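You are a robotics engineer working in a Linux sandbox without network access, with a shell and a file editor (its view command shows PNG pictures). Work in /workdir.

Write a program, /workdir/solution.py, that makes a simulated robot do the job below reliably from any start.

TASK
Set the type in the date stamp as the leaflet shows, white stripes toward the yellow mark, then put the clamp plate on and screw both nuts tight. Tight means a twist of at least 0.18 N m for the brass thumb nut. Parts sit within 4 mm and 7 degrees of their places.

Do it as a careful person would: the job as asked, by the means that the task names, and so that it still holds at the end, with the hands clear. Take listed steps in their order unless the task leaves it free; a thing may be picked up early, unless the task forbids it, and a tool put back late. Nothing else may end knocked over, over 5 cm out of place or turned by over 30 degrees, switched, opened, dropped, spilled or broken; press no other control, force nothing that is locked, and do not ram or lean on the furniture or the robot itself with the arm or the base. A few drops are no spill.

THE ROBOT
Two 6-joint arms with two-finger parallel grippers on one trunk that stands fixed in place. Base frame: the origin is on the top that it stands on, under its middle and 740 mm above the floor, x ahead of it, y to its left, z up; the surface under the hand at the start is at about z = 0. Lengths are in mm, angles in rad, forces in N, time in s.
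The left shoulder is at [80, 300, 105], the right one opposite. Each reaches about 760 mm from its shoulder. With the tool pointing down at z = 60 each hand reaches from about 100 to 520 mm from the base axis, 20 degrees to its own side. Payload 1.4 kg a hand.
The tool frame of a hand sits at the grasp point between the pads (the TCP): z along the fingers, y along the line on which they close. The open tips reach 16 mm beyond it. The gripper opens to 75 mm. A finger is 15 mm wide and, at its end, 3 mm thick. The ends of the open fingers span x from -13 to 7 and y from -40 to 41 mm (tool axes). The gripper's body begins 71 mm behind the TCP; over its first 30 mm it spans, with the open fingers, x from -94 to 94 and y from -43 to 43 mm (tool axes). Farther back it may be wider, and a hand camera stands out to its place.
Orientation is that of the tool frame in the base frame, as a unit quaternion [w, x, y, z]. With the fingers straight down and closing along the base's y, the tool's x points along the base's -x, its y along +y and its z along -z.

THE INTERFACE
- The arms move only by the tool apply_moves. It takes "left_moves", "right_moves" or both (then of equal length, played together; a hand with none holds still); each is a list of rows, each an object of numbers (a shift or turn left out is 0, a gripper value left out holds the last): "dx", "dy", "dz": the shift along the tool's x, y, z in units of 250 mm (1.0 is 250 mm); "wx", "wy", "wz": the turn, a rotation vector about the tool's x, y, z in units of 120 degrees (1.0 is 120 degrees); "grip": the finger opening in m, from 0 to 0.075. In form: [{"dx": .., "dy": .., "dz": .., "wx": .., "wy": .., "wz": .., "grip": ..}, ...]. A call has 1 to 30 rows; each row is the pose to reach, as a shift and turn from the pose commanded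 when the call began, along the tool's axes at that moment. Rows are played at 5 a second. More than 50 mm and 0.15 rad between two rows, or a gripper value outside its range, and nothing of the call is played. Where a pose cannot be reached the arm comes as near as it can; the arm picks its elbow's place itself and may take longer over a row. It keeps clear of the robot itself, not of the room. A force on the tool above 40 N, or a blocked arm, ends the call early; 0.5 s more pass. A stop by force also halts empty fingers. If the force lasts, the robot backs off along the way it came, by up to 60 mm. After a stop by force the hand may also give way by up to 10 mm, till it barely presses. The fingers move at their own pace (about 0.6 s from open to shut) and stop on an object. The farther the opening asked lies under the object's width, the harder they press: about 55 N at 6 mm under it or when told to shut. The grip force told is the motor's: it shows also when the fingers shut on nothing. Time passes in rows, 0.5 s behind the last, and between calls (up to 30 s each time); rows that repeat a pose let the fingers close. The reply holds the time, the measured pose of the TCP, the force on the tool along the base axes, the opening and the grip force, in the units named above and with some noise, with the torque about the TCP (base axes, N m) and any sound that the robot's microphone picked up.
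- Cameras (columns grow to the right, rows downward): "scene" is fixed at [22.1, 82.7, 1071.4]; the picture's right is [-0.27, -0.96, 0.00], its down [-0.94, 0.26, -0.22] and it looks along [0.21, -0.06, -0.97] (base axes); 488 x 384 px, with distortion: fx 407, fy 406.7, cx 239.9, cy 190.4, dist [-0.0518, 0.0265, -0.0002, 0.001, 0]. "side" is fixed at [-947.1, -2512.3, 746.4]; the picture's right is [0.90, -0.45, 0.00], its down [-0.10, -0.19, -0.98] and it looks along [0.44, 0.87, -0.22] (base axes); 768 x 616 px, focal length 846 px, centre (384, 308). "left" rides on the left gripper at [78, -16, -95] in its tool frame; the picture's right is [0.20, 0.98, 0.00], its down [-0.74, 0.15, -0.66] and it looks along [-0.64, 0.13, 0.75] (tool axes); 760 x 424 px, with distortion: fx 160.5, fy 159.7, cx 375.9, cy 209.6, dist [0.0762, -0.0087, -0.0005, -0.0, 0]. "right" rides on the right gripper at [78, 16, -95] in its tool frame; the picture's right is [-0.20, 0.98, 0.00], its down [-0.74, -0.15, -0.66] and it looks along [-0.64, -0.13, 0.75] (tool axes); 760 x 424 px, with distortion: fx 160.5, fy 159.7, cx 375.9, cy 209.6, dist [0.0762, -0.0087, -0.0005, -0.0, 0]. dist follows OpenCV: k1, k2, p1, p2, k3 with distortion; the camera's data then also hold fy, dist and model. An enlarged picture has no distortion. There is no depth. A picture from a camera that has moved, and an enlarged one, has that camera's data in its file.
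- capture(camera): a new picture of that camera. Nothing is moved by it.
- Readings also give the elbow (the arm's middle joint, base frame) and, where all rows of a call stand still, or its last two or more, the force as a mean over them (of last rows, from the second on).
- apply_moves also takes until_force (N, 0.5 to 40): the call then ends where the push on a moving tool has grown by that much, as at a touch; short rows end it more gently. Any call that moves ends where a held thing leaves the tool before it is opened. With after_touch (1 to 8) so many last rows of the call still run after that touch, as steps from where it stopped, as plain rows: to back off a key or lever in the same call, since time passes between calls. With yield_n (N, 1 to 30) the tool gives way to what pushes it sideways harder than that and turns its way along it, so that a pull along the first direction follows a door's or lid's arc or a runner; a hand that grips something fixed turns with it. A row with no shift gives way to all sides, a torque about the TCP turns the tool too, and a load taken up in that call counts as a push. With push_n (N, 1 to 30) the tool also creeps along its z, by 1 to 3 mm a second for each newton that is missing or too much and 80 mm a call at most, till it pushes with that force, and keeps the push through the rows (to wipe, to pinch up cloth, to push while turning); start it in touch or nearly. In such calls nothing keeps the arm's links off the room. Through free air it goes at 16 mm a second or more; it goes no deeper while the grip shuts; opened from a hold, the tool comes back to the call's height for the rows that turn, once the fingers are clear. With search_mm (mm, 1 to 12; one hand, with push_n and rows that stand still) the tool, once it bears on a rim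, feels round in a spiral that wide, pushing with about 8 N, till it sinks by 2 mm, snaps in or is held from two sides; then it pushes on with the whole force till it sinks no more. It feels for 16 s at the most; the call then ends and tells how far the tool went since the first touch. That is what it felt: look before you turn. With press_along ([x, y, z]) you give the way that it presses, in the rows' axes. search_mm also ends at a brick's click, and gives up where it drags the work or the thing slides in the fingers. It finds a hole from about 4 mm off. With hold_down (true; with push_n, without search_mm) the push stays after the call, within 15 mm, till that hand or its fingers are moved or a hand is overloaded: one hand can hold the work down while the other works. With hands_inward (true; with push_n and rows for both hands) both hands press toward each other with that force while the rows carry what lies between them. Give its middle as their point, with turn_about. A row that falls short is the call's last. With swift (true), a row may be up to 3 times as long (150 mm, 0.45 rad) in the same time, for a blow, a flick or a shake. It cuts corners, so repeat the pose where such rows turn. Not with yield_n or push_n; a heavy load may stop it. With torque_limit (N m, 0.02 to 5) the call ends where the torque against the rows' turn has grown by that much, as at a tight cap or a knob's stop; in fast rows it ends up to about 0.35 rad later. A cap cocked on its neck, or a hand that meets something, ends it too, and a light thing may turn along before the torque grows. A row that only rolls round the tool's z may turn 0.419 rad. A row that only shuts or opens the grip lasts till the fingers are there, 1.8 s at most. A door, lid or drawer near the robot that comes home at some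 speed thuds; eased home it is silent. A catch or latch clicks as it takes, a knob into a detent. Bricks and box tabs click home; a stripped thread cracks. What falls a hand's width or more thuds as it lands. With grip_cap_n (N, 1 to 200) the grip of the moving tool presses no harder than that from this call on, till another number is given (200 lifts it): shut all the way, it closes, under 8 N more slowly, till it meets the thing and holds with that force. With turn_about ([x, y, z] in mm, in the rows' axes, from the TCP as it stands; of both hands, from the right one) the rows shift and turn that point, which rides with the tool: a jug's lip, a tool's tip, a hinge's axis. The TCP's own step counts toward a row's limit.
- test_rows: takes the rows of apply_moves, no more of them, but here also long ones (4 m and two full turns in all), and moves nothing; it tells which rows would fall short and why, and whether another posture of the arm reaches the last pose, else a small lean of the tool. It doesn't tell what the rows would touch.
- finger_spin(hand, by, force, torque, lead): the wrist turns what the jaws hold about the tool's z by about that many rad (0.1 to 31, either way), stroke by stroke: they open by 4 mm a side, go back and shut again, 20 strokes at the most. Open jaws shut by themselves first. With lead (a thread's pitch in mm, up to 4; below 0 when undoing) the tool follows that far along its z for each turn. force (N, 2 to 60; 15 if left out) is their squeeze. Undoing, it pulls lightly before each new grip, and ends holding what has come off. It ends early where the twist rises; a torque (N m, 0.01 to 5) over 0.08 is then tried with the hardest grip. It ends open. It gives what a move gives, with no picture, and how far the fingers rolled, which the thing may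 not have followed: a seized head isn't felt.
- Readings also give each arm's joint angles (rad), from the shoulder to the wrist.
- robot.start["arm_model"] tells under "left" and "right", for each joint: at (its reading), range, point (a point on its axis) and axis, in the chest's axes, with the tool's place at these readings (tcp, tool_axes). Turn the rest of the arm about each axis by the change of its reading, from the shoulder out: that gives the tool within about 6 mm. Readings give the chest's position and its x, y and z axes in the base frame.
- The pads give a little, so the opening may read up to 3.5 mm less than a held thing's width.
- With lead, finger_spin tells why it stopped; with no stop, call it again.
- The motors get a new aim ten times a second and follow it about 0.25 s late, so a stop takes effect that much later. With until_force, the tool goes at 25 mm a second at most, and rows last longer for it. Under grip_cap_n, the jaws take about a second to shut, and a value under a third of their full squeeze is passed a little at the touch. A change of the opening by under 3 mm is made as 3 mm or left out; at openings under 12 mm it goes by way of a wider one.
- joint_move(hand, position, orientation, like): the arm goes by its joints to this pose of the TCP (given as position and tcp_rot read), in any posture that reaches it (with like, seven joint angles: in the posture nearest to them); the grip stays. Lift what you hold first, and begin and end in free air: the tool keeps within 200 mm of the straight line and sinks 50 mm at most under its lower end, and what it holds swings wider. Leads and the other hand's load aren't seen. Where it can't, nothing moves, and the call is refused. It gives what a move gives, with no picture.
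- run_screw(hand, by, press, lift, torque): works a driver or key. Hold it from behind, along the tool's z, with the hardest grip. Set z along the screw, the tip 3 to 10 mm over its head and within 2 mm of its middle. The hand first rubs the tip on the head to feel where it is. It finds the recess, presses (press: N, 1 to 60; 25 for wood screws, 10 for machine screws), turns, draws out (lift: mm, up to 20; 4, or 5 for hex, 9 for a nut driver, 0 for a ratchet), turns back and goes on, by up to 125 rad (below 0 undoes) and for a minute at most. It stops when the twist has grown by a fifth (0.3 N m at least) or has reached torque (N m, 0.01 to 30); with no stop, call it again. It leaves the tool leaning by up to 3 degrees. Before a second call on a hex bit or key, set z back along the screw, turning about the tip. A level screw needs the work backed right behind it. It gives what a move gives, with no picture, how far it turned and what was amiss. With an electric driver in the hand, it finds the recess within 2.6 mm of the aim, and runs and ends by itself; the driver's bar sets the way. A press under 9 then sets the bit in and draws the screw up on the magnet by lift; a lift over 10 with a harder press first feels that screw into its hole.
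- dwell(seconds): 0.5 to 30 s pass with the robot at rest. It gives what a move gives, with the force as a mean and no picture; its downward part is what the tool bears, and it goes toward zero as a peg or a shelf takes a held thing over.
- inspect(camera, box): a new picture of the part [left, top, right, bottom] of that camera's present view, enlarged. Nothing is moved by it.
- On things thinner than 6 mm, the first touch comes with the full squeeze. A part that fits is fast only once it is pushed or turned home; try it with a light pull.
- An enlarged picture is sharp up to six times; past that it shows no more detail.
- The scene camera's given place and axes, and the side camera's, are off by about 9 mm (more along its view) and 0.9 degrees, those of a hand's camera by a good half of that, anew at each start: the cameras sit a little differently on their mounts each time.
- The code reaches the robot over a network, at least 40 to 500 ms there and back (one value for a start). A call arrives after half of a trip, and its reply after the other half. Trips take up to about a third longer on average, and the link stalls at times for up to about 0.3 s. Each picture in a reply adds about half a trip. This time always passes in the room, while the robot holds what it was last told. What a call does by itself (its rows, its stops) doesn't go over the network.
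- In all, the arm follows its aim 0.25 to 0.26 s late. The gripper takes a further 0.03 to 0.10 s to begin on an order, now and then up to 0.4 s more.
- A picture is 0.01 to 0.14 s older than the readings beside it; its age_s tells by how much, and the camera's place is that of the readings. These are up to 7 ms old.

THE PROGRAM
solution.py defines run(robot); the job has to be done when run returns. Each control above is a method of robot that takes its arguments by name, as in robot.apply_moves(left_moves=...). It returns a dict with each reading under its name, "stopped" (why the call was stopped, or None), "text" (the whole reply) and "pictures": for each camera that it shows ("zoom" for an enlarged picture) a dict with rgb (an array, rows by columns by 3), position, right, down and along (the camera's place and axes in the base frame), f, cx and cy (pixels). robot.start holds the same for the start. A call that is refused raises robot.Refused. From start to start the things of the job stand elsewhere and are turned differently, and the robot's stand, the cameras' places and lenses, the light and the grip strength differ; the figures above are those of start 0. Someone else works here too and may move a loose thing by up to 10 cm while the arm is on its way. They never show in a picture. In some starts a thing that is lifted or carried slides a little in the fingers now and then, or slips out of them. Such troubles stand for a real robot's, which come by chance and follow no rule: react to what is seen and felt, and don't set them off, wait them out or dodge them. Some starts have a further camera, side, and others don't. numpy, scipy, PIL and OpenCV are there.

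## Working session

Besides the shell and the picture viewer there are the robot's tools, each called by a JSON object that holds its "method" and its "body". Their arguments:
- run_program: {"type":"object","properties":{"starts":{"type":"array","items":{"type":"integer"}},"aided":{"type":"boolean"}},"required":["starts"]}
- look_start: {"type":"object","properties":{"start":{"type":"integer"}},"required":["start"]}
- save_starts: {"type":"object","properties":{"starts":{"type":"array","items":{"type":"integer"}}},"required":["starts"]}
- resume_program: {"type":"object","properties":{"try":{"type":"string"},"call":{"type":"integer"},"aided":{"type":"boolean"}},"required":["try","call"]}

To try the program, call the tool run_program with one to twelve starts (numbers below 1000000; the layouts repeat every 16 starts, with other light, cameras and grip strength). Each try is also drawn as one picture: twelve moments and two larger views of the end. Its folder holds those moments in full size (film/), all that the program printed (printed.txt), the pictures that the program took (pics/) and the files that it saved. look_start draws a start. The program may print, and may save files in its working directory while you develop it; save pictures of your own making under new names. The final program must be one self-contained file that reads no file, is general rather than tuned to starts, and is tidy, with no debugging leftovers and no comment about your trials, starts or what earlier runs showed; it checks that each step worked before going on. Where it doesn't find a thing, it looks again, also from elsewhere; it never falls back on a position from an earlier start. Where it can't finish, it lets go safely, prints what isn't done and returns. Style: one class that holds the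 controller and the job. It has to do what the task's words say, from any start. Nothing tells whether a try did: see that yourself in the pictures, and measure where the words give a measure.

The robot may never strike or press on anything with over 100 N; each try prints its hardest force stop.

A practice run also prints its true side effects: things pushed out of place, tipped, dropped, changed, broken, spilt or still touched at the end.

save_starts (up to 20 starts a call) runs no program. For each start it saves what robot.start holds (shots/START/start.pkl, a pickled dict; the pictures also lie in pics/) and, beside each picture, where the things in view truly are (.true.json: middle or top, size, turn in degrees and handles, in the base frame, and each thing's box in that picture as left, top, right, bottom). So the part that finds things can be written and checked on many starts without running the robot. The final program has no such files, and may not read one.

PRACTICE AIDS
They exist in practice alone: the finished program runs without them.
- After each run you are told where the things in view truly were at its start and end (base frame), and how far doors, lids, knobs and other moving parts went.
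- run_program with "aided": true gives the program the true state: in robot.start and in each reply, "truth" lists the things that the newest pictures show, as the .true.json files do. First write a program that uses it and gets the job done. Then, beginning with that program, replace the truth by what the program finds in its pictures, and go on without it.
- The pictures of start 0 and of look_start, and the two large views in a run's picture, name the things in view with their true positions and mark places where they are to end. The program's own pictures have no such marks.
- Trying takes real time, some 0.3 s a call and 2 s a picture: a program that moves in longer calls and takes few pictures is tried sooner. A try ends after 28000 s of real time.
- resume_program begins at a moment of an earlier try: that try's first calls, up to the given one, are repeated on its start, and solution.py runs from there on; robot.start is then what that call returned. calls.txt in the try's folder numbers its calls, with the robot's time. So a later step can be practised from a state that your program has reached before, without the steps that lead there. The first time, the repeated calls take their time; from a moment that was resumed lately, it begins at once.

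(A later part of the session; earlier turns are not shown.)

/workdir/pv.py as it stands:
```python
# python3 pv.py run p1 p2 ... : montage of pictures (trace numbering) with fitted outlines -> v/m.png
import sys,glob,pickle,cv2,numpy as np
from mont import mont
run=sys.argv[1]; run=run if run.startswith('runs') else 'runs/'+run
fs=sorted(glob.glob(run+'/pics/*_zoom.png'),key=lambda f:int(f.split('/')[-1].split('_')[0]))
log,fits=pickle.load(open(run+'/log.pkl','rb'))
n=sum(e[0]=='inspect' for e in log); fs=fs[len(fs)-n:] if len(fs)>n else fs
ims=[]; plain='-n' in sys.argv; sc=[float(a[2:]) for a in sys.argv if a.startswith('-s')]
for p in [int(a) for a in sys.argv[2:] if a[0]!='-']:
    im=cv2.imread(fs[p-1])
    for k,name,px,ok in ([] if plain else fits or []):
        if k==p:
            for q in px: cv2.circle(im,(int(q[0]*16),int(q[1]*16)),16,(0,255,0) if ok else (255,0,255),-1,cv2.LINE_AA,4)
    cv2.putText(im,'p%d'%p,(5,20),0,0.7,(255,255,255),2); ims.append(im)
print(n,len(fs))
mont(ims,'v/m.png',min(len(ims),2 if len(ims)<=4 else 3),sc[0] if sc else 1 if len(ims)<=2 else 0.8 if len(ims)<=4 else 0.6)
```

```bash
cd /workdir; python3 pv.py 057_start157 28 77 78 79 84 126 -s0.7; sed -n 1,330p src/d_job.py
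```

```text
175 175

    # --------------------------------------------------------------------------- surveying

    def missing(self):
        return [part for part in self.parts if not part.known]

    def search(self):
        """Look for the missing parts from above and from the hands, moving the arms in between."""
        swings = [(), (0, 0), (1.1, -0.5), (-0.5, 1.1)]
        for attempt in range(32):
            if attempt < len(swings) or attempt % 4 == 0:
                scatter = self.random.uniform(-0.8, 1.3, 2)
                for arm, swing in zip(self.arms, swings[attempt] if attempt < 4 else scatter):
                    self.park(arm, swing)
                names = ["scene"] + [arm.name for arm in self.arms] * (attempt > 1)
            else:
                names = [self.roam(self.arms[attempt % 2])]
            for name in names:
                self.discover(name)
                if not self.missing():
                    return
        raise LookupError("not found: " + ", ".join(part.name for part in self.missing()))

    def roam(self, arm):
        """Point a hand's camera at some stretch of the table; gives the camera's name."""
        spots = self.random.uniform((0, -350, 0), (550, 350, 0), (12, 3))
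        probes = [Record(parent=None, local=pose(spot), shape=self.nuts[0].shape)
                  for spot in spots + arm.base[:3, 3] * (1, 1, 0)]
        try:
            self.travel(arm, self.viewpoint([arm], probes, np.ones(len(probes))).posture)
        except RuntimeError:
            self.recover(arm)
        return arm.name

    def unread(self, parts):
        """The parts of which it isn't known yet which way their mark faces."""
        return [part for part in parts
                if part.shape.mark and part.facing < (2 if part is self.holder else 1)]

    def visit(self, arms, parts, gap=None, count=4):
        """Look at some parts from the side with a hand's camera, the unread ones above all.

        With a gap, the camera is checked on the fingertips first; tells whether those showed.
        """
        unread = self.unread(parts)
        weights = np.array([1 if part in unread else 0.25 for part in parts])
        stand = self.viewpoint(arms, parts, weights)
        self.travel(stand.arm, stand.posture, gap)
        checked = gap is not None and self.find_fingertips(stand.arm)
        if gap is not None:
            self.register(stand.arm.name)
        chosen = [part for k, part in enumerate(stand.parts) if part in unread or k < count]
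        for part in sorted(chosen, key=lambda part: part.shape.radius > 50):
            self.look(stand.arm.name, part)
        return checked

    def calibrate(self, arm):
        """Learn how a hand's camera sits and how its joints read, from a few looks round."""
        gaps = [75, 20]
        for _ in range(5):
            if gaps and self.visit([arm], self.loose(), gaps[0]):
                gaps.pop(0)
        self.park(arm)

    def survey(self):
        """Find everything, and learn the errors of cameras and joints from several views."""
        if self.find_leaflet(self.photo("scene")) < 0.68:
            for arm in self.arms:
                self.regain(arm)
                self.follow(arm, [FOLDED - 0.8 * arm.side * np.eye(6)[0]])
            self.find_leaflet(self.photo("scene"))
        self.map_room()
        self.search()
        self.map_room()
        for arm in self.arms:
            self.calibrate(arm)
        self.map_room()

    def locate(self, part):
        """Make sure that it is known where all parts are, and how this one and the holder face."""
        for attempt in range(7):
            if self.missing():
                self.search()
            if self.perched(part, self.where(part)):
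                self.visit(self.arms, [part])
            unread = self.unread([part, self.holder])
            if not unread:
                return
            self.visit(self.arms, self.unread(self.loose()) if attempt == 0 else unread, count=0)
            if attempt % 3 == 2:
                for lost in self.unread([part, self.holder]):
                    lost.known = False
        raise RuntimeError(f"can't tell which way the {unread[0].name} faces")

    # --------------------------------------------------------------------------- handling

    def approach(self, part, grasp, gap):
        """Bring the open hand to where it stands back from a part, and follow the part by sight."""
        arm, back = grasp.arm, pose(-42 * Z)
        for _ in range(3):
            self.travel(arm, self.reach(arm, self.where(part) @ grasp.tool @ back), gap)
            offset = between(self.where(arm), self.sight(arm, part) @ grasp.tool @ back)
            if norm(offset[3:]) > 0.5 or norm(offset[:3]) > 25:
                raise RuntimeError(f"the {part.name} has been moved")
            if norm(offset[:2]) < 6 and norm(offset[3:]) < 0.1:
                break

    def sight(self, arm, part):
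        """A part's pose after one more look at it."""
        if not self.look(arm.name, part):
            part.known = False
            raise RuntimeError(f"the {part.name} isn't where it was")
        if self.unread([part]):
            raise RuntimeError(f"the {part.name} has been moved")
        return self.where(part)

    def pick(self, part, grasp):
        """Take a part with the planned grasp and lift it."""
        arm, target = grasp.arm, self.where(part) @ grasp.tool
        part.failures.append((arm.name, target))
        goal = self.reach(arm, target)
        gaps = grasp.width + np.array([16, 12, 8])
        rooms = [self.clearance(arm, goal, gap, [part], alone=True) for gap in gaps]
        gap = gaps[np.argmax(np.minimum(rooms, min(max(rooms), 1) - 1e-3))]
        if self.where(self.partner(arm))[2, 3] < 130:
            self.park(self.partner(arm))
        self.make_way(arm, [goal])
        self.approach(part, grasp, gap)
        self.glide(arm, self.where(part) @ grasp.tool @ pose(-27 * Z), pace=8)
        target = self.sight(arm, part) @ grasp.tool
        if norm(between(self.where(arm), target)[:2]) > 12:
            raise RuntimeError(f"the {part.name} has been moved")
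        if self.clearance(arm, self.reach(arm, target), gap - 2, [part]) < -2:
            raise RuntimeError(f"there is no room to take the {part.name}")
        self.settle(arm, target @ pose(-26 * Z), (gap - grasp.width) / 6)
        self.glide(arm, target @ pose(-9 * Z), pace=14)
        if part is self.plate:    # it is thin, so the fingertips go right down to the table
            target = pose(-1.5 * Z) @ target
        self.glide(arm, target, pace=5)
        self.settle(arm, target, 2.5)
        self.grip(arm, 0)
        if not -4.5 < arm.gap - grasp.width < 2.5:
            self.grip(arm, gap)
            self.loosen(part, (4, 4, 0, 0, 0, 0.2))
            part.upset = True
            raise RuntimeError(f"the {part.name} wasn't gripped as planned")
        self.take_hold(arm, part)
        self.glide(arm, pose(6 * Z) @ target @ pose(-2 * Z), pace=5, free=False)
        self.glide(arm, pose(4 * Z) @ target @ pose(-38 * Z), pace=16)
        self.check_hold(arm)
        part.failures.pop()

    def take_hold(self, arm, part):
        """The pads centre what they grip and turn it square to the closing line."""
        local = inv(self.where(arm)) @ self.where(part)
        closing = local[1, :3]
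        axis = unit(closing * (1, 1, 0)) if part in self.nuts else np.rint(closing)
        centre = carry(local, [part.shape.centre])[0] * (1, 0, 1)
        squaring = pose(centre, np.cross(local[:3, :3] @ axis, Y)) @ pose(-local[:3, 3])
        place = self.where(arm) @ squaring @ local @ pose(-part.shape.centre)
        self.attach(part, arm, place, (1.5, 0.5, 1.5, 0.01, 0.03, 0.01))
        arm.held, arm.width, arm.doubts = part, arm.gap, 0

    def check_hold(self, arm):
        """See how the part sits in the fingers now: it may have slid."""
        part = arm.held
        if arm.gap > arm.width - 4:
            view = self.close_up(arm.name, part)
            for slide in (0.5, 4):
                self.loosen(part, slide * np.array([1, 0.1, 1, 0.003, 0.03, 0.003]))
                if self.track(part, view):
                    arm.doubts = 0
                    return
        arm.doubts += 1
        raise RuntimeError(f"the {part.name} isn't in the fingers as it should be")

    def release(self, arm, parent, place, deviations, gap):
        self.attach(arm.held, parent, place, deviations)
        arm.held = None
        self.grip(arm, gap)

    def set_down(self, arm, place, check=True):
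        """Put the held part on the table."""
        part = arm.held
        part.failures.append((arm.name, place @ inv(part.local)))
        self.travel(arm, self.reach(arm, pose(4 * Z) @ place @ inv(part.local) @ pose(-38 * Z)))
        if check:
            self.check_hold(arm)
        target = place @ inv(part.local)
        self.glide(arm, pose(3 * Z) @ target @ pose(-5 * Z), pace=14)
        self.glide(arm, pose(-0.7 * Z) @ target, pace=4, free=False)
        self.release(arm, None, place, (2, 2, 0.4, 0.004, 0.004, 0.04), arm.width + 13)
        self.glide(arm, target @ pose(-42 * Z), pace=14)
        part.failures.pop()

    def lay_aside(self, arm):
        """Put the held part on a free stretch of the table, upright or else as it is held."""
        part = arm.held
        tilted = self.where(part).copy()
        tilted[:3, 3] = 0
        tilted[2, 3] = part.shape.rounding - carry(tilted, part.shape.corners)[:, 2].min()
        for rest in (SAME, tilted, pose(12 * Z) @ tilted):
            places = self.relay_places(part, [rest])
            hold = Record(tool=inv(part.local), width=arm.gap, cost=0)
            costs, twins = self.grasp_costs(arm, part, places, [hold])
            if np.isfinite(costs).any():
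                best = costs.argmin()
                self.set_down(arm, places[best] @ part.shape.twins[twins[best, 0]], check=False)
                self.lose(part)
                return
        raise RuntimeError(f"there is no place to put the {part.name} down")

    def lose(self, part):
        """Note that a part has to be searched for, and may have tumbled."""
        part.known, part.parent, part.upset = False, None, True
        if part is self.plate:
            part.shape = plate_shape()

    @staticmethod
    def shoving_tools(part, place, way):
        """Costs and poses for shut fingers that move a part this way, from behind or by its top."""
        centre = carry(place, [part.shape.centre])[0] * (1, 1, 0)
        ahead, aside, heights = ((carry(place, part.shape.point) - centre)
                                 @ np.c_[way, np.cross(Z, way), Z]).T
        rear = ahead[abs(aside) < 25].min()
        floor = max(heights[(abs(aside) < 25) & (ahead < rear + 8)].min() - 1, 0)
        behind = pose(centre + way * (rear - 5) + floor * Z, np.arctan2(way[1], way[0]) * Z)
        options = []
        for lean in np.radians([0, 25, -25, 40, -40, 50, -50, 56, -56, 61, -61]):
            height = 3 + 10 * np.cos(lean) + 3 * abs(np.sin(lean))
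            tool = behind @ pose(height * Z, (np.pi + lean) * X) @ pose((-5, 0, -6))
            options.append((lean ** 2, tool))
        # The last resort is to drag it by its top, as it may slip or topple.
        top = pose(centre + (heights[np.hypot(ahead, aside) < 15].max() - 4) * Z)
        for spin, lean in itertools.product(spins(12), np.radians([0, -25])):
            options.append((6 + lean ** 2, top @ spin @ DOWN @ pose(turn=lean * Y) @ pose(-16 * Z)))
        return map(np.array, zip(*options))

    def shoves(self, part, place):
        """The shoves that the arms can give a part at this place."""
        points = carry(place, part.shape.point[::4])
        for shift in np.vstack([ring(distance, 0, 32) for distance in (40, 70, 100)]):
            path = points + np.outer((0, 0.3, 0.65, 1), shift)[:, None]
            room = self.room(path, np.zeros(len(points)), [part])
            if room.min() < min(room[0] - 0.5, 2):
                continue
            costs, tools = self.shoving_tools(part, place, unit(shift))
            stroke = shift + 6 * unit(shift)    # the fingers begin a little behind the part
            stages = [tools @ pose(-42 * Z), *(pose(k * stroke) @ tools for k in (0, 0.5, 1))]
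            for arm in self.arms:
                postures = arm_joints(arm.base, np.array(stages))
                fit = self.leeway(arm, postures).min(0) > 0.05
                if fit.any():
                    room = self.clearance(arm, postures[:, fit], 0, [part], alone=True)
                    fit[fit] = room.min(0) > 1.5
                if fit.any():
                    best = np.where(fit, costs, np.inf).argmin()
                    yield Record(cost=1 + costs[best] + norm(shift) / 200, arm=arm,
                                 tool=tools[best], shift=shift, stroke=stroke)

    def plan_shove(self, part):
        """The first of the shoves that bring a part to where it can be gripped."""
        def promise(end):
            return end.cost + max(self.remoteness(end.place[:3, 3]) - 620, 0) / 30

        best = Record(cost=np.inf, first=None)
        ends = [Record(cost=0, place=self.where(part), first=None)]
        for _ in range(12):
            start = min(ends, key=promise)
            for shove in self.shoves(part, start.place):
                end = Record(cost=start.cost + shove.cost, place=pose(shove.shift) @ start.place,
                             first=start.first or shove)
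                ends.append(end)
                if end.cost < best.cost:    # best if it also does where the shove falls short
                    places = np.array([end.place, pose(-14 * unit(shove.shift)) @ end.place])
                    full, short = np.min([self.grasp_costs(arm, part, places, part.shape.grasps)[0]
                                          for arm in self.arms], (0, 2))
                    cost = end.cost + full + 3 * (short == np.inf)
                    if cost < best.cost:
                        best = Record(cost=cost, first=end.first)
            ends = [end for end in ends if promise(end) + 2.5 < best.cost
                    and norm((end.place - start.place)[:3, 3]) > 30]
            if not ends:
                break
        return best.first

    def shove(self, part):
        """Where no grasp is to be had, move a part over the table to a better place."""
        place = self.where(part)
        if self.perched(part, place):    # how it comes to lie can't be foreseen; just get it clear
            shove = min(self.shoves(part, place), default=None,
                        key=lambda shove: shove.cost + self.random.uniform(0, 3)
                        + 3 * self.perched(part, pose(shove.shift) @ place))
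        else:
            shove = self.plan_shove(part)
        if shove is None:    # look at it anew, and allow less for the doubt about the leaflet
            planes, margin = self.fixtures["leaflet"]
            part.known, self.fixtures["leaflet"] = False, (planes, max(margin - 4, 0))
            raise RuntimeError(f"no way to handle the {part.name} was found")
        arm = shove.arm
        self.make_way(arm, [self.reach(arm, pose(shove.stroke) @ shove.tool)])
        self.travel(arm, self.reach(arm, shove.tool @ pose(-42 * Z)), 0)
        tool = pose((self.sight(arm, part) - place)[:3, 3]) @ shove.tool
        self.settle(arm, tool @ pose(-36 * Z), 1.5)
        self.glide(arm, tool @ pose(-12 * Z), pace=8)
        self.glide(arm, tool, pace=4, free=False)
        part.known = False
        self.glide(arm, pose(shove.stroke) @ tool, pace=5, free=False)
        self.rise(arm, 50)

    # ------------------------------------------------------------------------- assembling

    def look_at_holder(self, arm, insist=True):
        seen = self.follow_holder(arm.name, 0.3) or self.follow_holder(arm.name, 2)
        if insist and not seen:
            self.holder.known = False
            raise RuntimeError("the holder isn't where it was")
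        return seen

    def miss(self, part, seat):
        """How a part lies off its seat: shift and turn along the holder's axes."""
        offset = between(self.where(self.holder) @ seat, self.where(part))
        return np.r_[seat[:3, :3] @ offset[:3], seat[:3, :3] @ offset[3:]]

    def over(self, arm, seat, x=0, y=0, z=0, yaw=0):
        """The tool's pose with the held part that far off its seat, along the holder's axes."""
        place = self.where(self.holder) @ pose((x, y, z)) @ seat @ pose(turn=yaw * Z)
        return place @ inv(arm.held.local)

    def hover(self, arm, seat, offsets):
```

View /workdir/v/m.png

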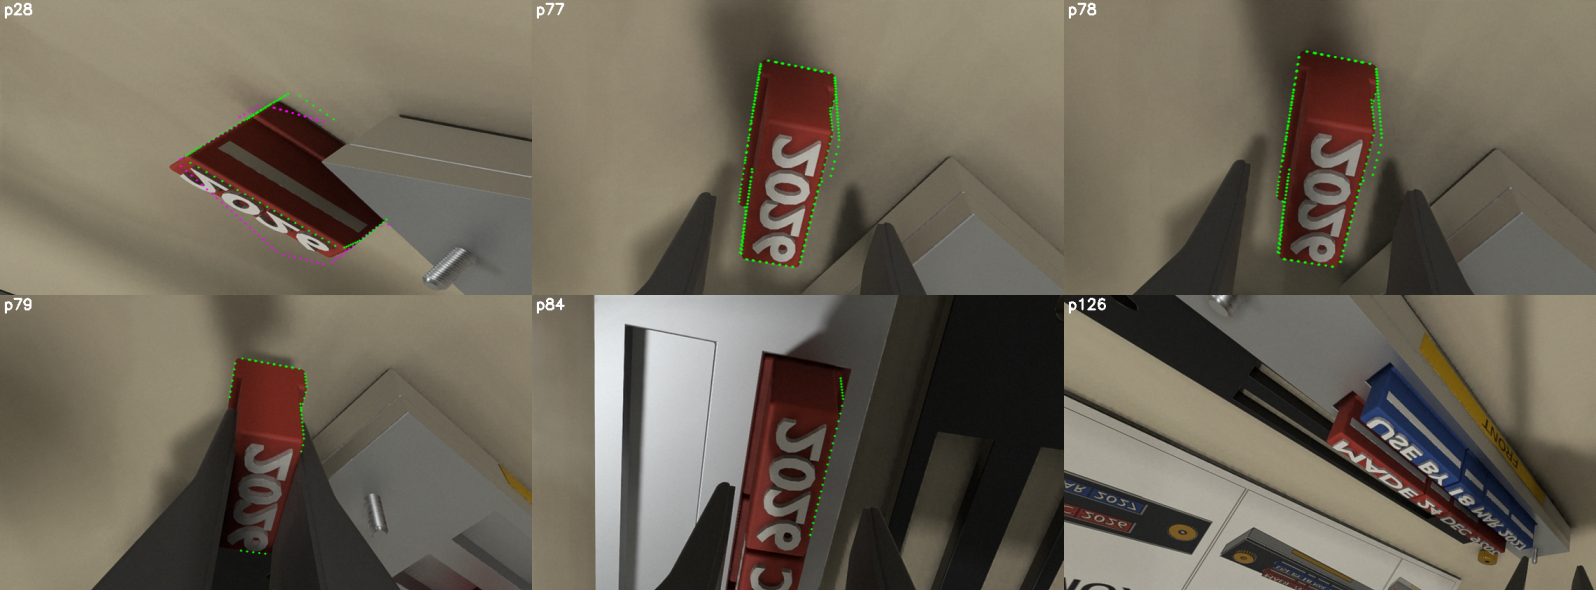

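```bash
cd /workdir; cat src/z_debug.py; cat ck.py; grep -n "mark" src/a_math.py; cat pv.py
```

```text
# ======================= DEBUG TAIL (not part of the final program) =======================
import pickle as _pk, time as _time, os as _os, traceback as _tb
np.set_printoptions(precision=2, suppress=True, linewidth=200)
_TR = []


class _Rec:
    def __init__(s, robot):
        s._r, s.start, s.Refused, s.log, s.t = robot, robot.start, robot.Refused, [], 0

    def __getattr__(s, name):
        def f(**kw):
            try:
                r = getattr(s._r, name)(**kw)
            except s._r.Refused as e:
                s.log.append((name, kw, {'refused': str(e)})); _say('REFUSED', name, e); raise
            s.log.append((name, kw, {k: (v if k != 'pictures' else {n: {a: b for a, b in p.items() if a != 'rgb'} for n, p in v.items()}) for k, v in r.items()}))
            s.t = r.get('t', s.t)
            extra = [l for l in r['text'].split('\n') if not l.startswith(('left_', 'right_', 'chest', 't:', 'left joints', 'right joints', 'stops so far')) and 'of its own' not in l]
            if extra or r['stopped']: _say('  REPLY', name, extra)
            return r
        return f


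def _say(*a):
    r = _STATE.get('rec')
    line = ('%4d p%-3d %6.1f ' % (len(r.log), sum(e[0] == 'inspect' for e in r.log), r.t) if r else '') + ' '.join(str(x) for x in a)
    with open('trace.txt', 'a') as f: f.write(line + '\n')


_STATE = {}


def _p6(M):
    return np.r_[M[:3, 3], np.degrees(Rotation.from_matrix(M[:3, :3]).as_rotvec())].round(1)


def _instrument():
    C = DateStampJob
    def wrap(name, after=None, before=None):
        orig = getattr(C, name)
        def f(self, *a, **k):
            if before: before(self, *a, **k)
            r = orig(self, *a, **k)
            if after: after(self, r, *a, **k)
            return r
        setattr(C, name, f)
    def after_fit(self, fit, part, view, expected, spread):
        n = sum(e[0] == 'inspect' for e in self.robot.log)
        if fit is None:
            _say('    fit', part.name, view.name, None); return
        d = between(expected, fit.seen)
        _say('    fit', part.name, view.name, 'sup %.2f share %.2f surp %.1f' % (fit.support, fit.share, fit.surprise), np.r_[d[:3], np.degrees(d[3:])].round(1))
        _STATE.setdefault('fits', []).append((n, part.name, fit.outline.pixel.astype(np.float32), self.convincing(fit)))
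    wrap('fit', after_fit)
    wrap('identify', lambda s, r, v, b, c: _say('   identify', c, b.spot.round(), r and r.name, r and _p6(s.where(r)), r and r.facing))
    wrap('look', lambda s, r, n, p: _say('   look', n, p.name, r, _p6(p.local), 'facing', getattr(p, 'facing', 0)))
    wrap('plan', lambda s, r, p: _say(' plan', p.name, r and ({'seated': r.seated, 'place': _p6(r.place)} if hasattr(r, 'place') else (r.arm.name, _p6(r.tool), r.width))))
    wrap('follow', lambda s, r, arm, ps, *a, **k: _say('    follow', arm.name, _p6(s.where(arm))[:3], 'err', (s.where(arm) - arm_frames(arm.base, ps[-1])[-1])[:3, 3].round(1), 'mrad', (1e3 * (s.posture(arm) - ps[-1])).round(), arm.rising, 'gap', arm.gap, 'F', s.robot.log[-1][2].get(arm.name + '_contact_force'), 'M', arm.twist))
    wrap('settle', lambda s, r, arm, t, *a, **k: _say('    settle', arm.name, between(s.where(arm), t)[:3].round(1), np.degrees(between(s.where(arm), t)[3:]).round(1), 'lag', (1e3 * (arm.reading - arm.command)).round()))
    wrap('turn_nut', lambda s, r, arm, nut, t, p: _say('   TURN', r, len(t), 'twist', arm.twist, nut.idle_twists[-3:], 'z', nut.local[2, 3].round(1)))
    wrap('register', lambda s, r, n: _say('   register', n, [np.degrees(a.offset).round(1) for a in s.arms if a.name == n], (s.cameras[n].local - s.cameras[n].parent.mount)[:3, 3].round(1)))
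    wrap('fills', lambda s, r, b, v: _say('   fills', b.name, r))
    wrap('follow_holder', lambda s, r, n, sh: _say('   holder', n, r, _p6(s.holder.local)))
    wrap('grip', lambda s, r, arm, g: _say('    grip', arm.name, g, arm.gap))
    wrap('miss', lambda s, r, p, seat: norm(r[3:]) < 0.2 and _say('   miss', p.name, np.r_[r[:3], np.degrees(r[3:])].round(2)))
    wrap('check_hold', lambda s, r, arm: _say('   hold', _p6(inv(arm.held.local))))
    wrap('find_leaflet', lambda s, r, v: _say(' leaflet', r, _p6(s.where(s.cameras['scene']) @ s.leaflet.seen)))
    for name in [n for n in ('search', 'visit', 'pick', 'set_down', 'insert_block', 'recover', 'park', 'discover', 'fit_plate', 'start_nut', 'tighten', 'shove', 'set_type', 'lay_aside', 'roam', 'shift_holder') if hasattr(C, n)]:
        wrap(name, before=lambda s, *a, _n=name, **k: _say(' >', _n, *[getattr(x, 'name', x) for x in a if isinstance(x, (str, float, int)) or hasattr(x, 'name')]))
    def checkpoint(self, part):
        n = len(self.robot.log) + _STATE.get('base', 0)
        _say('INSTALL', part.name, 'call', n, 'offsets', [np.degrees(a.offset).round(1) for a in self.arms])
        _pk.dump({k: v for k, v in vars(self).items() if k != 'robot'}, open('ck_%d.pkl' % n, 'wb'))
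    wrap('install', before=checkpoint)


def _ck(job):
    _pk.dump({k: v for k, v in vars(job).items() if k != 'robot'}, open('ck_%d.pkl' % (len(job.robot.log) + _STATE.get('base', 0)), 'wb'))


def run(robot):
    global print
    import builtins
    def print(*a):
        _say('PRINT', *a); builtins.print(*a)
    rec = _STATE['rec'] = _Rec(robot)
    _instrument()
    t0 = _time.time()
    try:
        if _RESUME:
            ck = min(_RESUME, key=lambda f: sum(norm(np.subtract(a.angles, robot.start[a.name + '_joint angles'])) for a in _pk.load(open(f, 'rb'))['arms']))
            job = DateStampJob.__new__(DateStampJob); vars(job).update(_pk.load(open(ck, 'rb'))); job.robot = rec
            _STATE['base'] = int(ck.split('_')[-1].split('.')[0]); _STATE['ck'] = ck; _say('RESUMED', ck)
            vars(job).setdefault('shift_due', True)
            if 'screens' not in vars(job):
                _L = job.where(job.cameras['scene']) @ job.leaflet.seen; job.screens = [solid(LEAFLET) @ inv(_L), np.array([[0, -1, 0, 95]]) @ inv(_L)]
            for n in job.nuts: vars(n).setdefault('tight', any(n is t for t in vars(job).get('tight', [])))
            for p in job.parts:
                p.shape = (block_shape(p.shape.colour, BLOCK_LENGTHS[p.name.split()[1]]) if 'block' in p.name else nut_shape() if 'nut' in p.name else plate_shape(p.parent is job.holder) if 'plate' in p.name else holder_shape())
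            fresh = _Rec(robot); fresh.start = _pk.load(open('/workdir/shots/0/start.pkl', 'rb'))
            for p, q in zip(job.parts, DateStampJob(fresh).parts): p.places = q.places
            DateStampJob.survey = lambda s: None
        else:
            job = DateStampJob(rec)
        _HOOK(job)
    except Exception:
        _say(_tb.format_exc()); print(_tb.format_exc()[-600:])
    finally:
        _say('END', [(p.name, p.known, getattr(p.parent, 'name', None), _p6(job.where(p))) for p in job.parts])
        _pk.dump((rec.log, _STATE.get('fits')), open('log.pkl', 'wb'))
        builtins.print('sim %.0f s, wall %.0f s, %d calls' % (rec.t, _time.time() - t0, len(rec.log)))
from dry import *
np.set_printoptions(linewidth=200,precision=2,suppress=True)
def job(f):
    j=J.DateStampJob.__new__(J.DateStampJob); vars(j).update(pickle.load(open(f,'rb')))
    for p in j.parts: p.shape=(J.block_shape(p.shape.colour,J.BLOCK_LENGTHS[p.name.split()[1]]) if 'block' in p.name else J.nut_shape() if 'nut' in p.name else J.plate_shape(p.parent is j.holder) if 'plate' in p.name else J.holder_shape())
    vars(j).setdefault("screens",[]); return j
191:# The leaflet's steps: the red row away from the yellow mark, then the blue one, each from the
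192:# left as seen from the mark.
251:                  grasps=[], rests=[SAME], twins=SAME[None], mark=None, guesses=[SAME])
277:    shape.mark = Record(y=7.1, half=0.3 * length, z=23, plain=14, height=4.5, mix=(0, 1, 0))
323:    shape.mark = Record(y=31.3, half=52, z=12, plain=26, height=10, mix=(0, 1, -1))
# python3 pv.py run p1 p2 ... : montage of pictures (trace numbering) with fitted outlines -> v/m.png
import sys,glob,pickle,cv2,numpy as np
from mont import mont
run=sys.argv[1]; run=run if run.startswith('runs') else 'runs/'+run
fs=sorted(glob.glob(run+'/pics/*_zoom.png'),key=lambda f:int(f.split('/')[-1].split('_')[0]))
log,fits=pickle.load(open(run+'/log.pkl','rb'))
n=sum(e[0]=='inspect' for e in log); fs=fs[len(fs)-n:] if len(fs)>n else fs
ims=[]; plain='-n' in sys.argv; sc=[float(a[2:]) for a in sys.argv if a.startswith('-s')]
for p in [int(a) for a in sys.argv[2:] if a[0]!='-']:
    im=cv2.imread(fs[p-1])
    for k,name,px,ok in ([] if plain else fits or []):
        if k==p:
            for q in px: cv2.circle(im,(int(q[0]*16),int(q[1]*16)),16,(0,255,0) if ok else (255,0,255),-1,cv2.LINE_AA,4)
    cv2.putText(im,'p%d'%p,(5,20),0,0.7,(255,255,255),2); ims.append(im)
print(n,len(fs))
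mont(ims,'v/m.png',min(len(ims),2 if len(ims)<=4 else 3),sc[0] if sc else 1 if len(ims)<=2 else 0.8 if len(ims)<=4 else 0.6)
```

```bash
cd /workdir; sed -n 330,699p src/d_job.py
```

```text
    def hover(self, arm, seat, offsets):
        """Bring the held part to the first of these offsets from a seat where the holder shows."""
        offsets = np.array([*offsets, (0, 0, 42)])
        postures = [arm_joints(arm.base, self.over(arm, seat, *offset)) for offset in offsets]
        usable = [k for k, posture in enumerate(postures) if self.leeway(arm, posture) > 0.015
                  and self.clearance(arm, posture, arm.gap, alone=True) > -2]
        for k in usable:
            self.travel(arm, postures[k])
            if self.look_at_holder(arm, insist=k == usable[-1]):
                self.check_hold(arm)
                return offsets[k]
        raise RuntimeError(f"there is no room to bring the {arm.held.name} over its place")

    def lower(self, arm, seat, heights, sweeps):
        """Lower the held part by stages, rubbing it to and fro where it rests on an edge."""
        for height in heights:
            self.glide(arm, self.over(arm, seat, z=height), pace=3, free=False)
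            for sweep in [*sweeps, None]:
                miss = self.miss(arm.held, seat)
                if miss[2] < max(height, 0) + 2.2:
                    break
                if sweep is None:
                    return False
                if norm(miss[:2]) > 1.5:
                    self.glide(arm, self.over(arm, seat, *(miss[:3] + 3 * Z)), pace=3, free=False)
                    self.settle(arm, self.over(arm, seat, z=miss[2] + 3))
                x, y, yaw = np.array(sweep) * np.copysign(1, -miss[[0, 1, 5]] @ sweep)
                tools = [self.over(arm, seat, k * x, k * y, height, k * yaw) for k in (0, 1, -1, 0)]
                self.follow(arm, self.reach(arm, np.array(tools)), pace=1.5, free=False)
        return True

    def leave_on_holder(self, arm, seat, gap):
        """Let the held part go in its seat, and look how it sits there."""
        part = arm.held
        play = ((1, 0.5, 1, 0.02, 0.02, 0.02) if part in self.blocks
                else (0.6, 0.6, 0.4, 0.002, 0.002, 0.005))
        self.release(arm, self.holder, self.where(self.holder) @ seat, play, gap)
        self.rise(arm, 40)
        self.look_at_holder(arm)
        if part is not self.plate:
            self.look(arm.name, part)

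    def insert_block(self, arm, seat):
        """Bring a block down beside its neighbour, move it up to it, and lower it into the slot."""
        outward = 7 * np.sign(seat[0, 3] - self.blocks[0].places[0][0, 3])
        depth = HOLDER_TOP - SLOT_FLOOR
        self.hover(arm, seat, [(outward, 0, 44), (outward, 0, 38)])
        self.glide(arm, self.over(arm, seat, x=outward, z=26), pace=8)
        if self.miss(arm.held, seat)[2] < 30:
            self.glide(arm, self.over(arm, seat, z=depth + 3), pace=4)
            self.look_at_holder(arm)
            self.settle(arm, self.over(arm, seat, z=depth + 3))
            self.lower(arm, seat, (depth - 5.5, -1), [(0, 5, 0), (4, 0, 0), (0, 7, 0.04)])
            if self.miss(arm.held, seat)[2] < depth - 4:    # a finger may rest on the neighbour
                self.leave_on_holder(arm, seat, arm.width + 10)
                return
        raise RuntimeError(f"the {arm.held.name} doesn't go into its slot")

    def fit_plate(self, arm, seat):
        """The plate hides the holder, so it comes in from a side that leaves the camera a view."""
        aside = arm.side * np.sign((seat @ inv(arm.held.local))[1, 1])
        offset = self.hover(arm, seat, [(0, y * aside, 44) for y in (40, -50, 60, -65, 25, -35)])
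        self.glide(arm, self.over(arm, seat, y=offset[1] / 5, z=33), pace=8)
        self.look(arm.name, self.holder)
        self.glide(arm, self.over(arm, seat, z=29), pace=3)
        self.settle(arm, self.over(arm, seat, z=29), 0.5)
        sweeps = [(5, 0, 0), (0, 4, 0), (0, 0, 0.025), (9, 0, 0), (0, 7, 0), (13, 0, 0)]
        if not self.lower(arm, seat, (18, 11, -1), sweeps):
            raise RuntimeError("the clamp plate doesn't go down over the type and the studs")
        self.plate.shape = plate_shape(seated=True)
        self.leave_on_holder(arm, seat, 72)

    def stud_costs(self, shift):
        """With the holder shifted: the cost of getting at both studs, and of each hold on it."""
        holder, nut = self.holder, self.nuts[0]
        start = holder.local
        holder.local = pose(shift) @ start
        seats = holder.local @ np.array(nut.places)
        studs = [self.grasp_costs(arm, nut, seats, nut.shape.grasps, seating=True)[0]
                 for arm in self.arms]
        holds = [self.grasp_costs(arm, holder, holder.local[None], holder.shape.grasps)[0][0]
                 for arm in self.arms]
        foot = carry(holder.local, holder.shape.point * (1, 1, 0.25))
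        room = self.room(foot, np.zeros(len(foot)), [holder, self.plate, *self.blocks])
        holder.local = start
        return np.min(studs, (0, 2)).sum(), np.array(holds) + 0.1 * max(15 - room, 0) * any(shift)

    def shift_holder(self):
        """Slide the holder a little way if a stud stands where no hand gets at it from above."""
        holder, self.shift_due = self.holder, False
        shifts = np.vstack([np.zeros(3), ring(22, 0, 12), ring(34, 0, 12)])
        studs, holds = map(np.array, zip(*map(self.stud_costs, shifts)))
        costs = (studs + norm(shifts, axis=1) / 200)[:, None, None] + holds + holds[0]
        if not costs.min() < studs[0] - 0.5:
            return
        best, side, choice = np.unravel_index(costs.argmin(), costs.shape)
        shift, arm, tool = shifts[best], self.arms[side], holder.shape.grasps[choice].tool
        self.make_way(arm, [self.reach(arm, pose(shift) @ holder.local @ tool)])
        self.travel(arm, self.reach(arm, holder.local @ tool @ pose(-42 * Z)), 75)
        self.look_at_holder(arm)
        self.settle(arm, holder.local @ tool @ pose(-36 * Z), 1)
        self.glide(arm, holder.local @ tool, pace=5)
        self.grip(arm, 0)
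        start, gripped = holder.local, self.where(arm)
        self.loosen(holder, (2, 2, 0, 0, 0, 0.03))
        for lead in np.arange(4, norm(shift) + 40, 4):    # the hand takes some of the weight
            aim = pose(lead * unit(shift) + min(lead, 7) * Z) @ gripped
            self.follow(arm, [self.reach(arm, aim)], free=False)
            gone = (self.where(arm) - gripped)[:3, 3] * (1, 1, 0)
            holder.local = pose(gone) @ start
            if (gone - shift) @ unit(shift) > -2:
                break
        self.follow(arm, [self.posture(arm)], free=False)
        self.grip(arm, 75)
        self.rise(arm, 42)
        self.look_at_holder(arm)

    def widest_stroke(self, arms, place, grasps):
        """An arm, and its tool's poses on a nut at this place, that turn the nut far in one go."""
        best = Record(merit=0)
        spare = [self.holder, self.plate, *self.nuts]
        places = np.array([place, pose(36 * Z) @ place])
        for arm, grasp in itertools.product(arms, grasps):
            tools = inv(spins(TURN_STEPS)) @ grasp
            postures = arm_joints(arm.base, places[:, None] @ tools)
            free = self.leeway(arm, postures) > 0.07
            if free.any():
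                room = self.clearance(arm, postures[free], 38, spare, loaded=False, alone=True)
                free[free] = room > 1
            lengths = [np.argmin(np.roll(free[0], -first)) for first in range(TURN_STEPS)] * free[1]
            first = np.argmax(lengths)
            merit = lengths[first] * grasp[2, 2] ** 8
            if merit > best.merit:
                stroke = np.roll(tools, -first, 0)[:lengths[first]]
                best = Record(merit=merit, arm=arm, tools=stroke)
        if best.merit == 0 or len(best.tools) < 5:
            raise RuntimeError("there is no room to turn a nut")
        self.make_way(best.arm, arm_joints(best.arm.base, place @ best.tools[::5]))
        return best.arm, best.tools

    def turn_nut(self, arm, nut, tools, press):
        """One stroke with a light push, in small steps once the nut bears; tells if it is tight."""
        place = self.where(nut) if nut.parent is self.holder else self.where(arm) @ inv(tools[0])
        depths = press + THREAD_PITCH * np.arange(len(tools)) / TURN_STEPS
        sinking = np.array([pose(-depth * Z) for depth in depths])
        postures = self.subdivide(arm, self.reach(arm, sinking @ place @ tools), 50, 0.045)
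        done = 0
        for _ in postures:
            careful = nut.small_steps > 0
            last = min(done + (1 if careful else 42), len(postures) - 1)
            if last == done:
                break
            way = postures[last:done:-3][::-1]
            if self.follow(arm, way, free=False, torque_limit=1 if careful else 0.25):
                gain = arm.twist - np.median(nut.idle_twists)
                if gain > NUT_TWIST:
                    return True
                done, nut.small_steps = last, 8 if gain > 0.15 else nut.small_steps - 1
                if nut.small_steps < 0:
                    nut.idle_twists.append(arm.twist)
            elif careful:
                raise RuntimeError(f"the {arm.name} arm was stopped while turning {nut.name}")
            else:
                done, nut.small_steps = norm(postures - self.posture(arm), axis=1).argmin(), 8
        return False

    def start_nut(self, arm, seat):
        """Set a nut on its stud and give it a first turn; a light pull shows whether it took."""
        nut = arm.held
        place = self.where(self.holder) @ pose(THREAD_LENGTH * Z) @ seat
        tools = self.widest_stroke([arm], place, [inv(nut.local)])[1]
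        seat = seat @ tools[0] @ nut.local
        stud = Record(name="stud", parent=self.holder, local=pose(seat[:3, 3] * (1, 1, 0)),
                      state=None, known=True, shape=stud_shape())
        back = -(seat @ inv(nut.local))[:3, 2]
        offset = self.hover(arm, seat, [44 * back])
        self.loosen(self.holder, (1, 1, 0, 0, 0, 0))
        if not self.look(arm.name, stud):
            raise RuntimeError("the stud isn't where it should be")
        self.glide(arm, self.over(arm, seat, *0.8 * offset), pace=6)
        self.look(arm.name, stud)
        self.glide(arm, self.over(arm, seat, z=13), pace=4)
        self.settle(arm, self.over(arm, seat, z=13), 0.5)
        sweeps = [(0, 4, 0), (4, 0, 0), (0, 7, 0), (7, 0, 0)]
        sunk = self.lower(arm, seat, [THREAD_LENGTH - 1], sweeps)
        nut.idle_twists, nut.small_steps, nut.unseen = [0.1], 0, 0
        try:
            self.turn_nut(arm, nut, tools[:TURN_STEPS // 2 + 1], 1.5)
        except RuntimeError as trouble:
            if not sunk:
                raise
            print(f"The first turn ended early: {trouble}.")
        low = self.where(arm)
        self.rise(arm, 6)
        if self.where(arm)[2, 3] > low[2, 3] + 3.5:
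            raise RuntimeError(f"{nut.name} didn't take the thread")
        self.glide(arm, low, pace=3, free=False)
        self.leave_on_holder(arm, pose((THREAD_LENGTH - 0.5) * Z) @ seat, 38)

    def look_at_nut(self, arm, nut):
        self.loosen(self.holder, (0.7, 0.7, 0, 0, 0, 0.007))
        self.loosen(nut, (0, 0, 0.4, 0, 0, 0))
        nut.unseen = 0 if self.look(arm.name, nut) else nut.unseen + 1
        if nut.unseen > 2:
            self.lose(nut)
        if nut.unseen:
            raise RuntimeError(f"{nut.name} isn't seen on its stud")

    def tighten(self, nut):
        """Turn a nut down stroke by stroke until it bears on the plate with the twist asked."""
        arm, tools = self.widest_stroke(self.arms, self.where(nut),
                                        [pose(Z) @ grasp.tool for grasp in nut.shape.grasps])
        self.travel(arm, self.reach(arm, pose(36 * Z) @ self.where(nut) @ tools[0]), 38)
        self.look_at_holder(arm)
        self.look_at_nut(arm, nut)
        self.glide(arm, self.where(nut) @ tools[0], pace=6)
        for _ in range(8 * TURN_STEPS // (len(tools) - 1)):
            self.grip(arm, 0)
            if not 22 < arm.gap < 28:
                raise RuntimeError(f"{nut.name} wasn't gripped as planned")
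            tight = self.turn_nut(arm, nut, tools, 0.5)
            if tight:    # ease off before letting go
                self.follow(arm, [self.posture(arm)], free=False)
            self.grip(arm, 38)
            self.regain(arm)
            on_nut = inv(self.where(nut)) @ self.where(arm)
            done = np.argmin([norm(between(on_nut, tool)[3:]) for tool in tools])
            nut.local = pose(-THREAD_PITCH * done / TURN_STEPS * Z) @ nut.local
            if tight:
                break
            self.follow(arm, self.reach(arm, self.where(nut) @ tools[done::-1]))
            self.look_at_nut(arm, nut)
        self.rise(arm, 36)
        self.look_at_holder(arm)
        self.look_at_nut(arm, nut)
        if not tight or nut.local[2, 3] > HOLDER_TOP + PLATE_THICKNESS + 2.5:
            raise RuntimeError(f"{nut.name} doesn't come down tight on the plate")
        nut.tight = True

    # ---------------------------------------------------------------------------- the job

    def done(self, part):
        """Whether a part was last seen in its place; a nut also has to be tight."""
        if part in self.nuts:
            return part.tight
        if not part.known or part.parent is not self.holder:
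            return False
        misses = [self.miss(part, part.places[0] @ twin) for twin in part.shape.twins]
        return any(norm(miss[:3]) < 3.3 and norm(miss[3:]) < 0.1 for miss in misses)

    def recover(self, arm):
        """After a mishap: get clear, and find out whether the hand still holds its part."""
        if arm.held is not None and abs(arm.gap - arm.width) > 4:
            self.lose(arm.held)
            arm.held = None
        if arm.held is None and 3 < arm.gap < 66 and self.where(arm)[2, 3] < 85:
            self.grip(arm, arm.gap + 6)
        if self.where(arm)[2, 3] < 85:
            self.rise(arm, 90 - self.where(arm)[2, 3])
        self.regain(arm)

    def advance(self, part):
        """Take the next step that brings a part toward its seat."""
        if part in self.nuts and part.parent is self.holder:
            self.tighten(part)
            return
        self.locate(part)
        if part in self.nuts and self.shift_due:
            self.shift_holder()
        move, arm = self.plan(part), part.parent
        if arm not in self.arms:
            if move is None:
                self.shove(part)
            else:
                self.pick(part, move)
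        elif move is None or arm.doubts > 1:
            self.lay_aside(arm)
        elif not move.seated:
            self.set_down(arm, move.place)
        else:
            part.failures.append((arm.name, self.over(arm, move.place)))
            if part in self.blocks:
                self.insert_block(arm, move.place)
            elif part is self.plate:
                self.fit_plate(arm, move.place)
            else:
                self.start_nut(arm, move.place)

    def install(self, part):
        """Bring a part to its seat on the holder, beginning anew after a mishap."""
        troubles = 0
        for _ in range(24):
            try:
                if troubles:
                    for arm in self.arms:
                        self.recover(arm)
                if self.done(part):
                    return
                self.advance(part)
            except RuntimeError as trouble:
                print(f"Trouble: {trouble}.")
                troubles += 1
                if troubles > 8:
                    break
        raise RuntimeError(f"the {part.name} isn't in its place")

    def check_type(self):
        """Look the rows over, from up to three sides; a block that isn't there is missing."""
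        verdicts = {block.name: None for block in self.blocks}
        for _ in range(3):
            unseen = [block for block in self.blocks if not verdicts[block.name]]
            if not unseen:
                return
            stand = self.viewpoint(self.arms, unseen, np.ones(len(unseen)))
            self.travel(stand.arm, stand.posture)
            if self.follow_holder(stand.arm.name, 0.3):
                view = self.close_up(stand.arm.name, self.holder)
                for block in unseen:
                    verdict = self.fills(block, view)
                    if verdict is not None:
                        verdicts[block.name] = verdict
        for block in self.blocks:
            if verdicts[block.name] is False:
                self.lose(block)

    def set_type(self):
        """Set all blocks, and see that each still stands before the plate covers them."""
        for _ in range(3):
            for block in self.blocks:
                self.install(block)
            try:
                self.check_type()
            except RuntimeError as trouble:
                print(f"Trouble: {trouble}.")
                for arm in self.arms:
                    self.recover(arm)
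            if all(self.done(block) for block in self.blocks):
                return
        raise RuntimeError("the type doesn't stay in its place")

    def withdraw(self, arm):
        """Put down what the hand still holds, and fold the arm away."""
        for _ in range(4):
            try:
                self.recover(arm)
                if arm.held is not None:
                    self.lay_aside(arm)
                self.park(arm)
                return
            except RuntimeError as trouble:
                print(f"Trouble: {trouble}.")
        print(f"The {arm.name} arm isn't folded away.")

    def run(self):
        """Do the job in the leaflet's order; whatever happens, end with the hands clear."""
        try:
            self.survey()
            self.set_type()
            for part in (self.plate, *self.nuts):
                self.install(part)
        except (RuntimeError, LookupError) as trouble:
            print(f"Giving up: {trouble}.")
        for arm in self.arms:
            self.withdraw(arm)
        undone = ", ".join(part.name for part in self.parts[1:] if not self.done(part))
        print(f"Not done: {undone}." if undone else "The type is set and both nuts are tight.")


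def run(robot):
    DateStampJob(robot).run()
```

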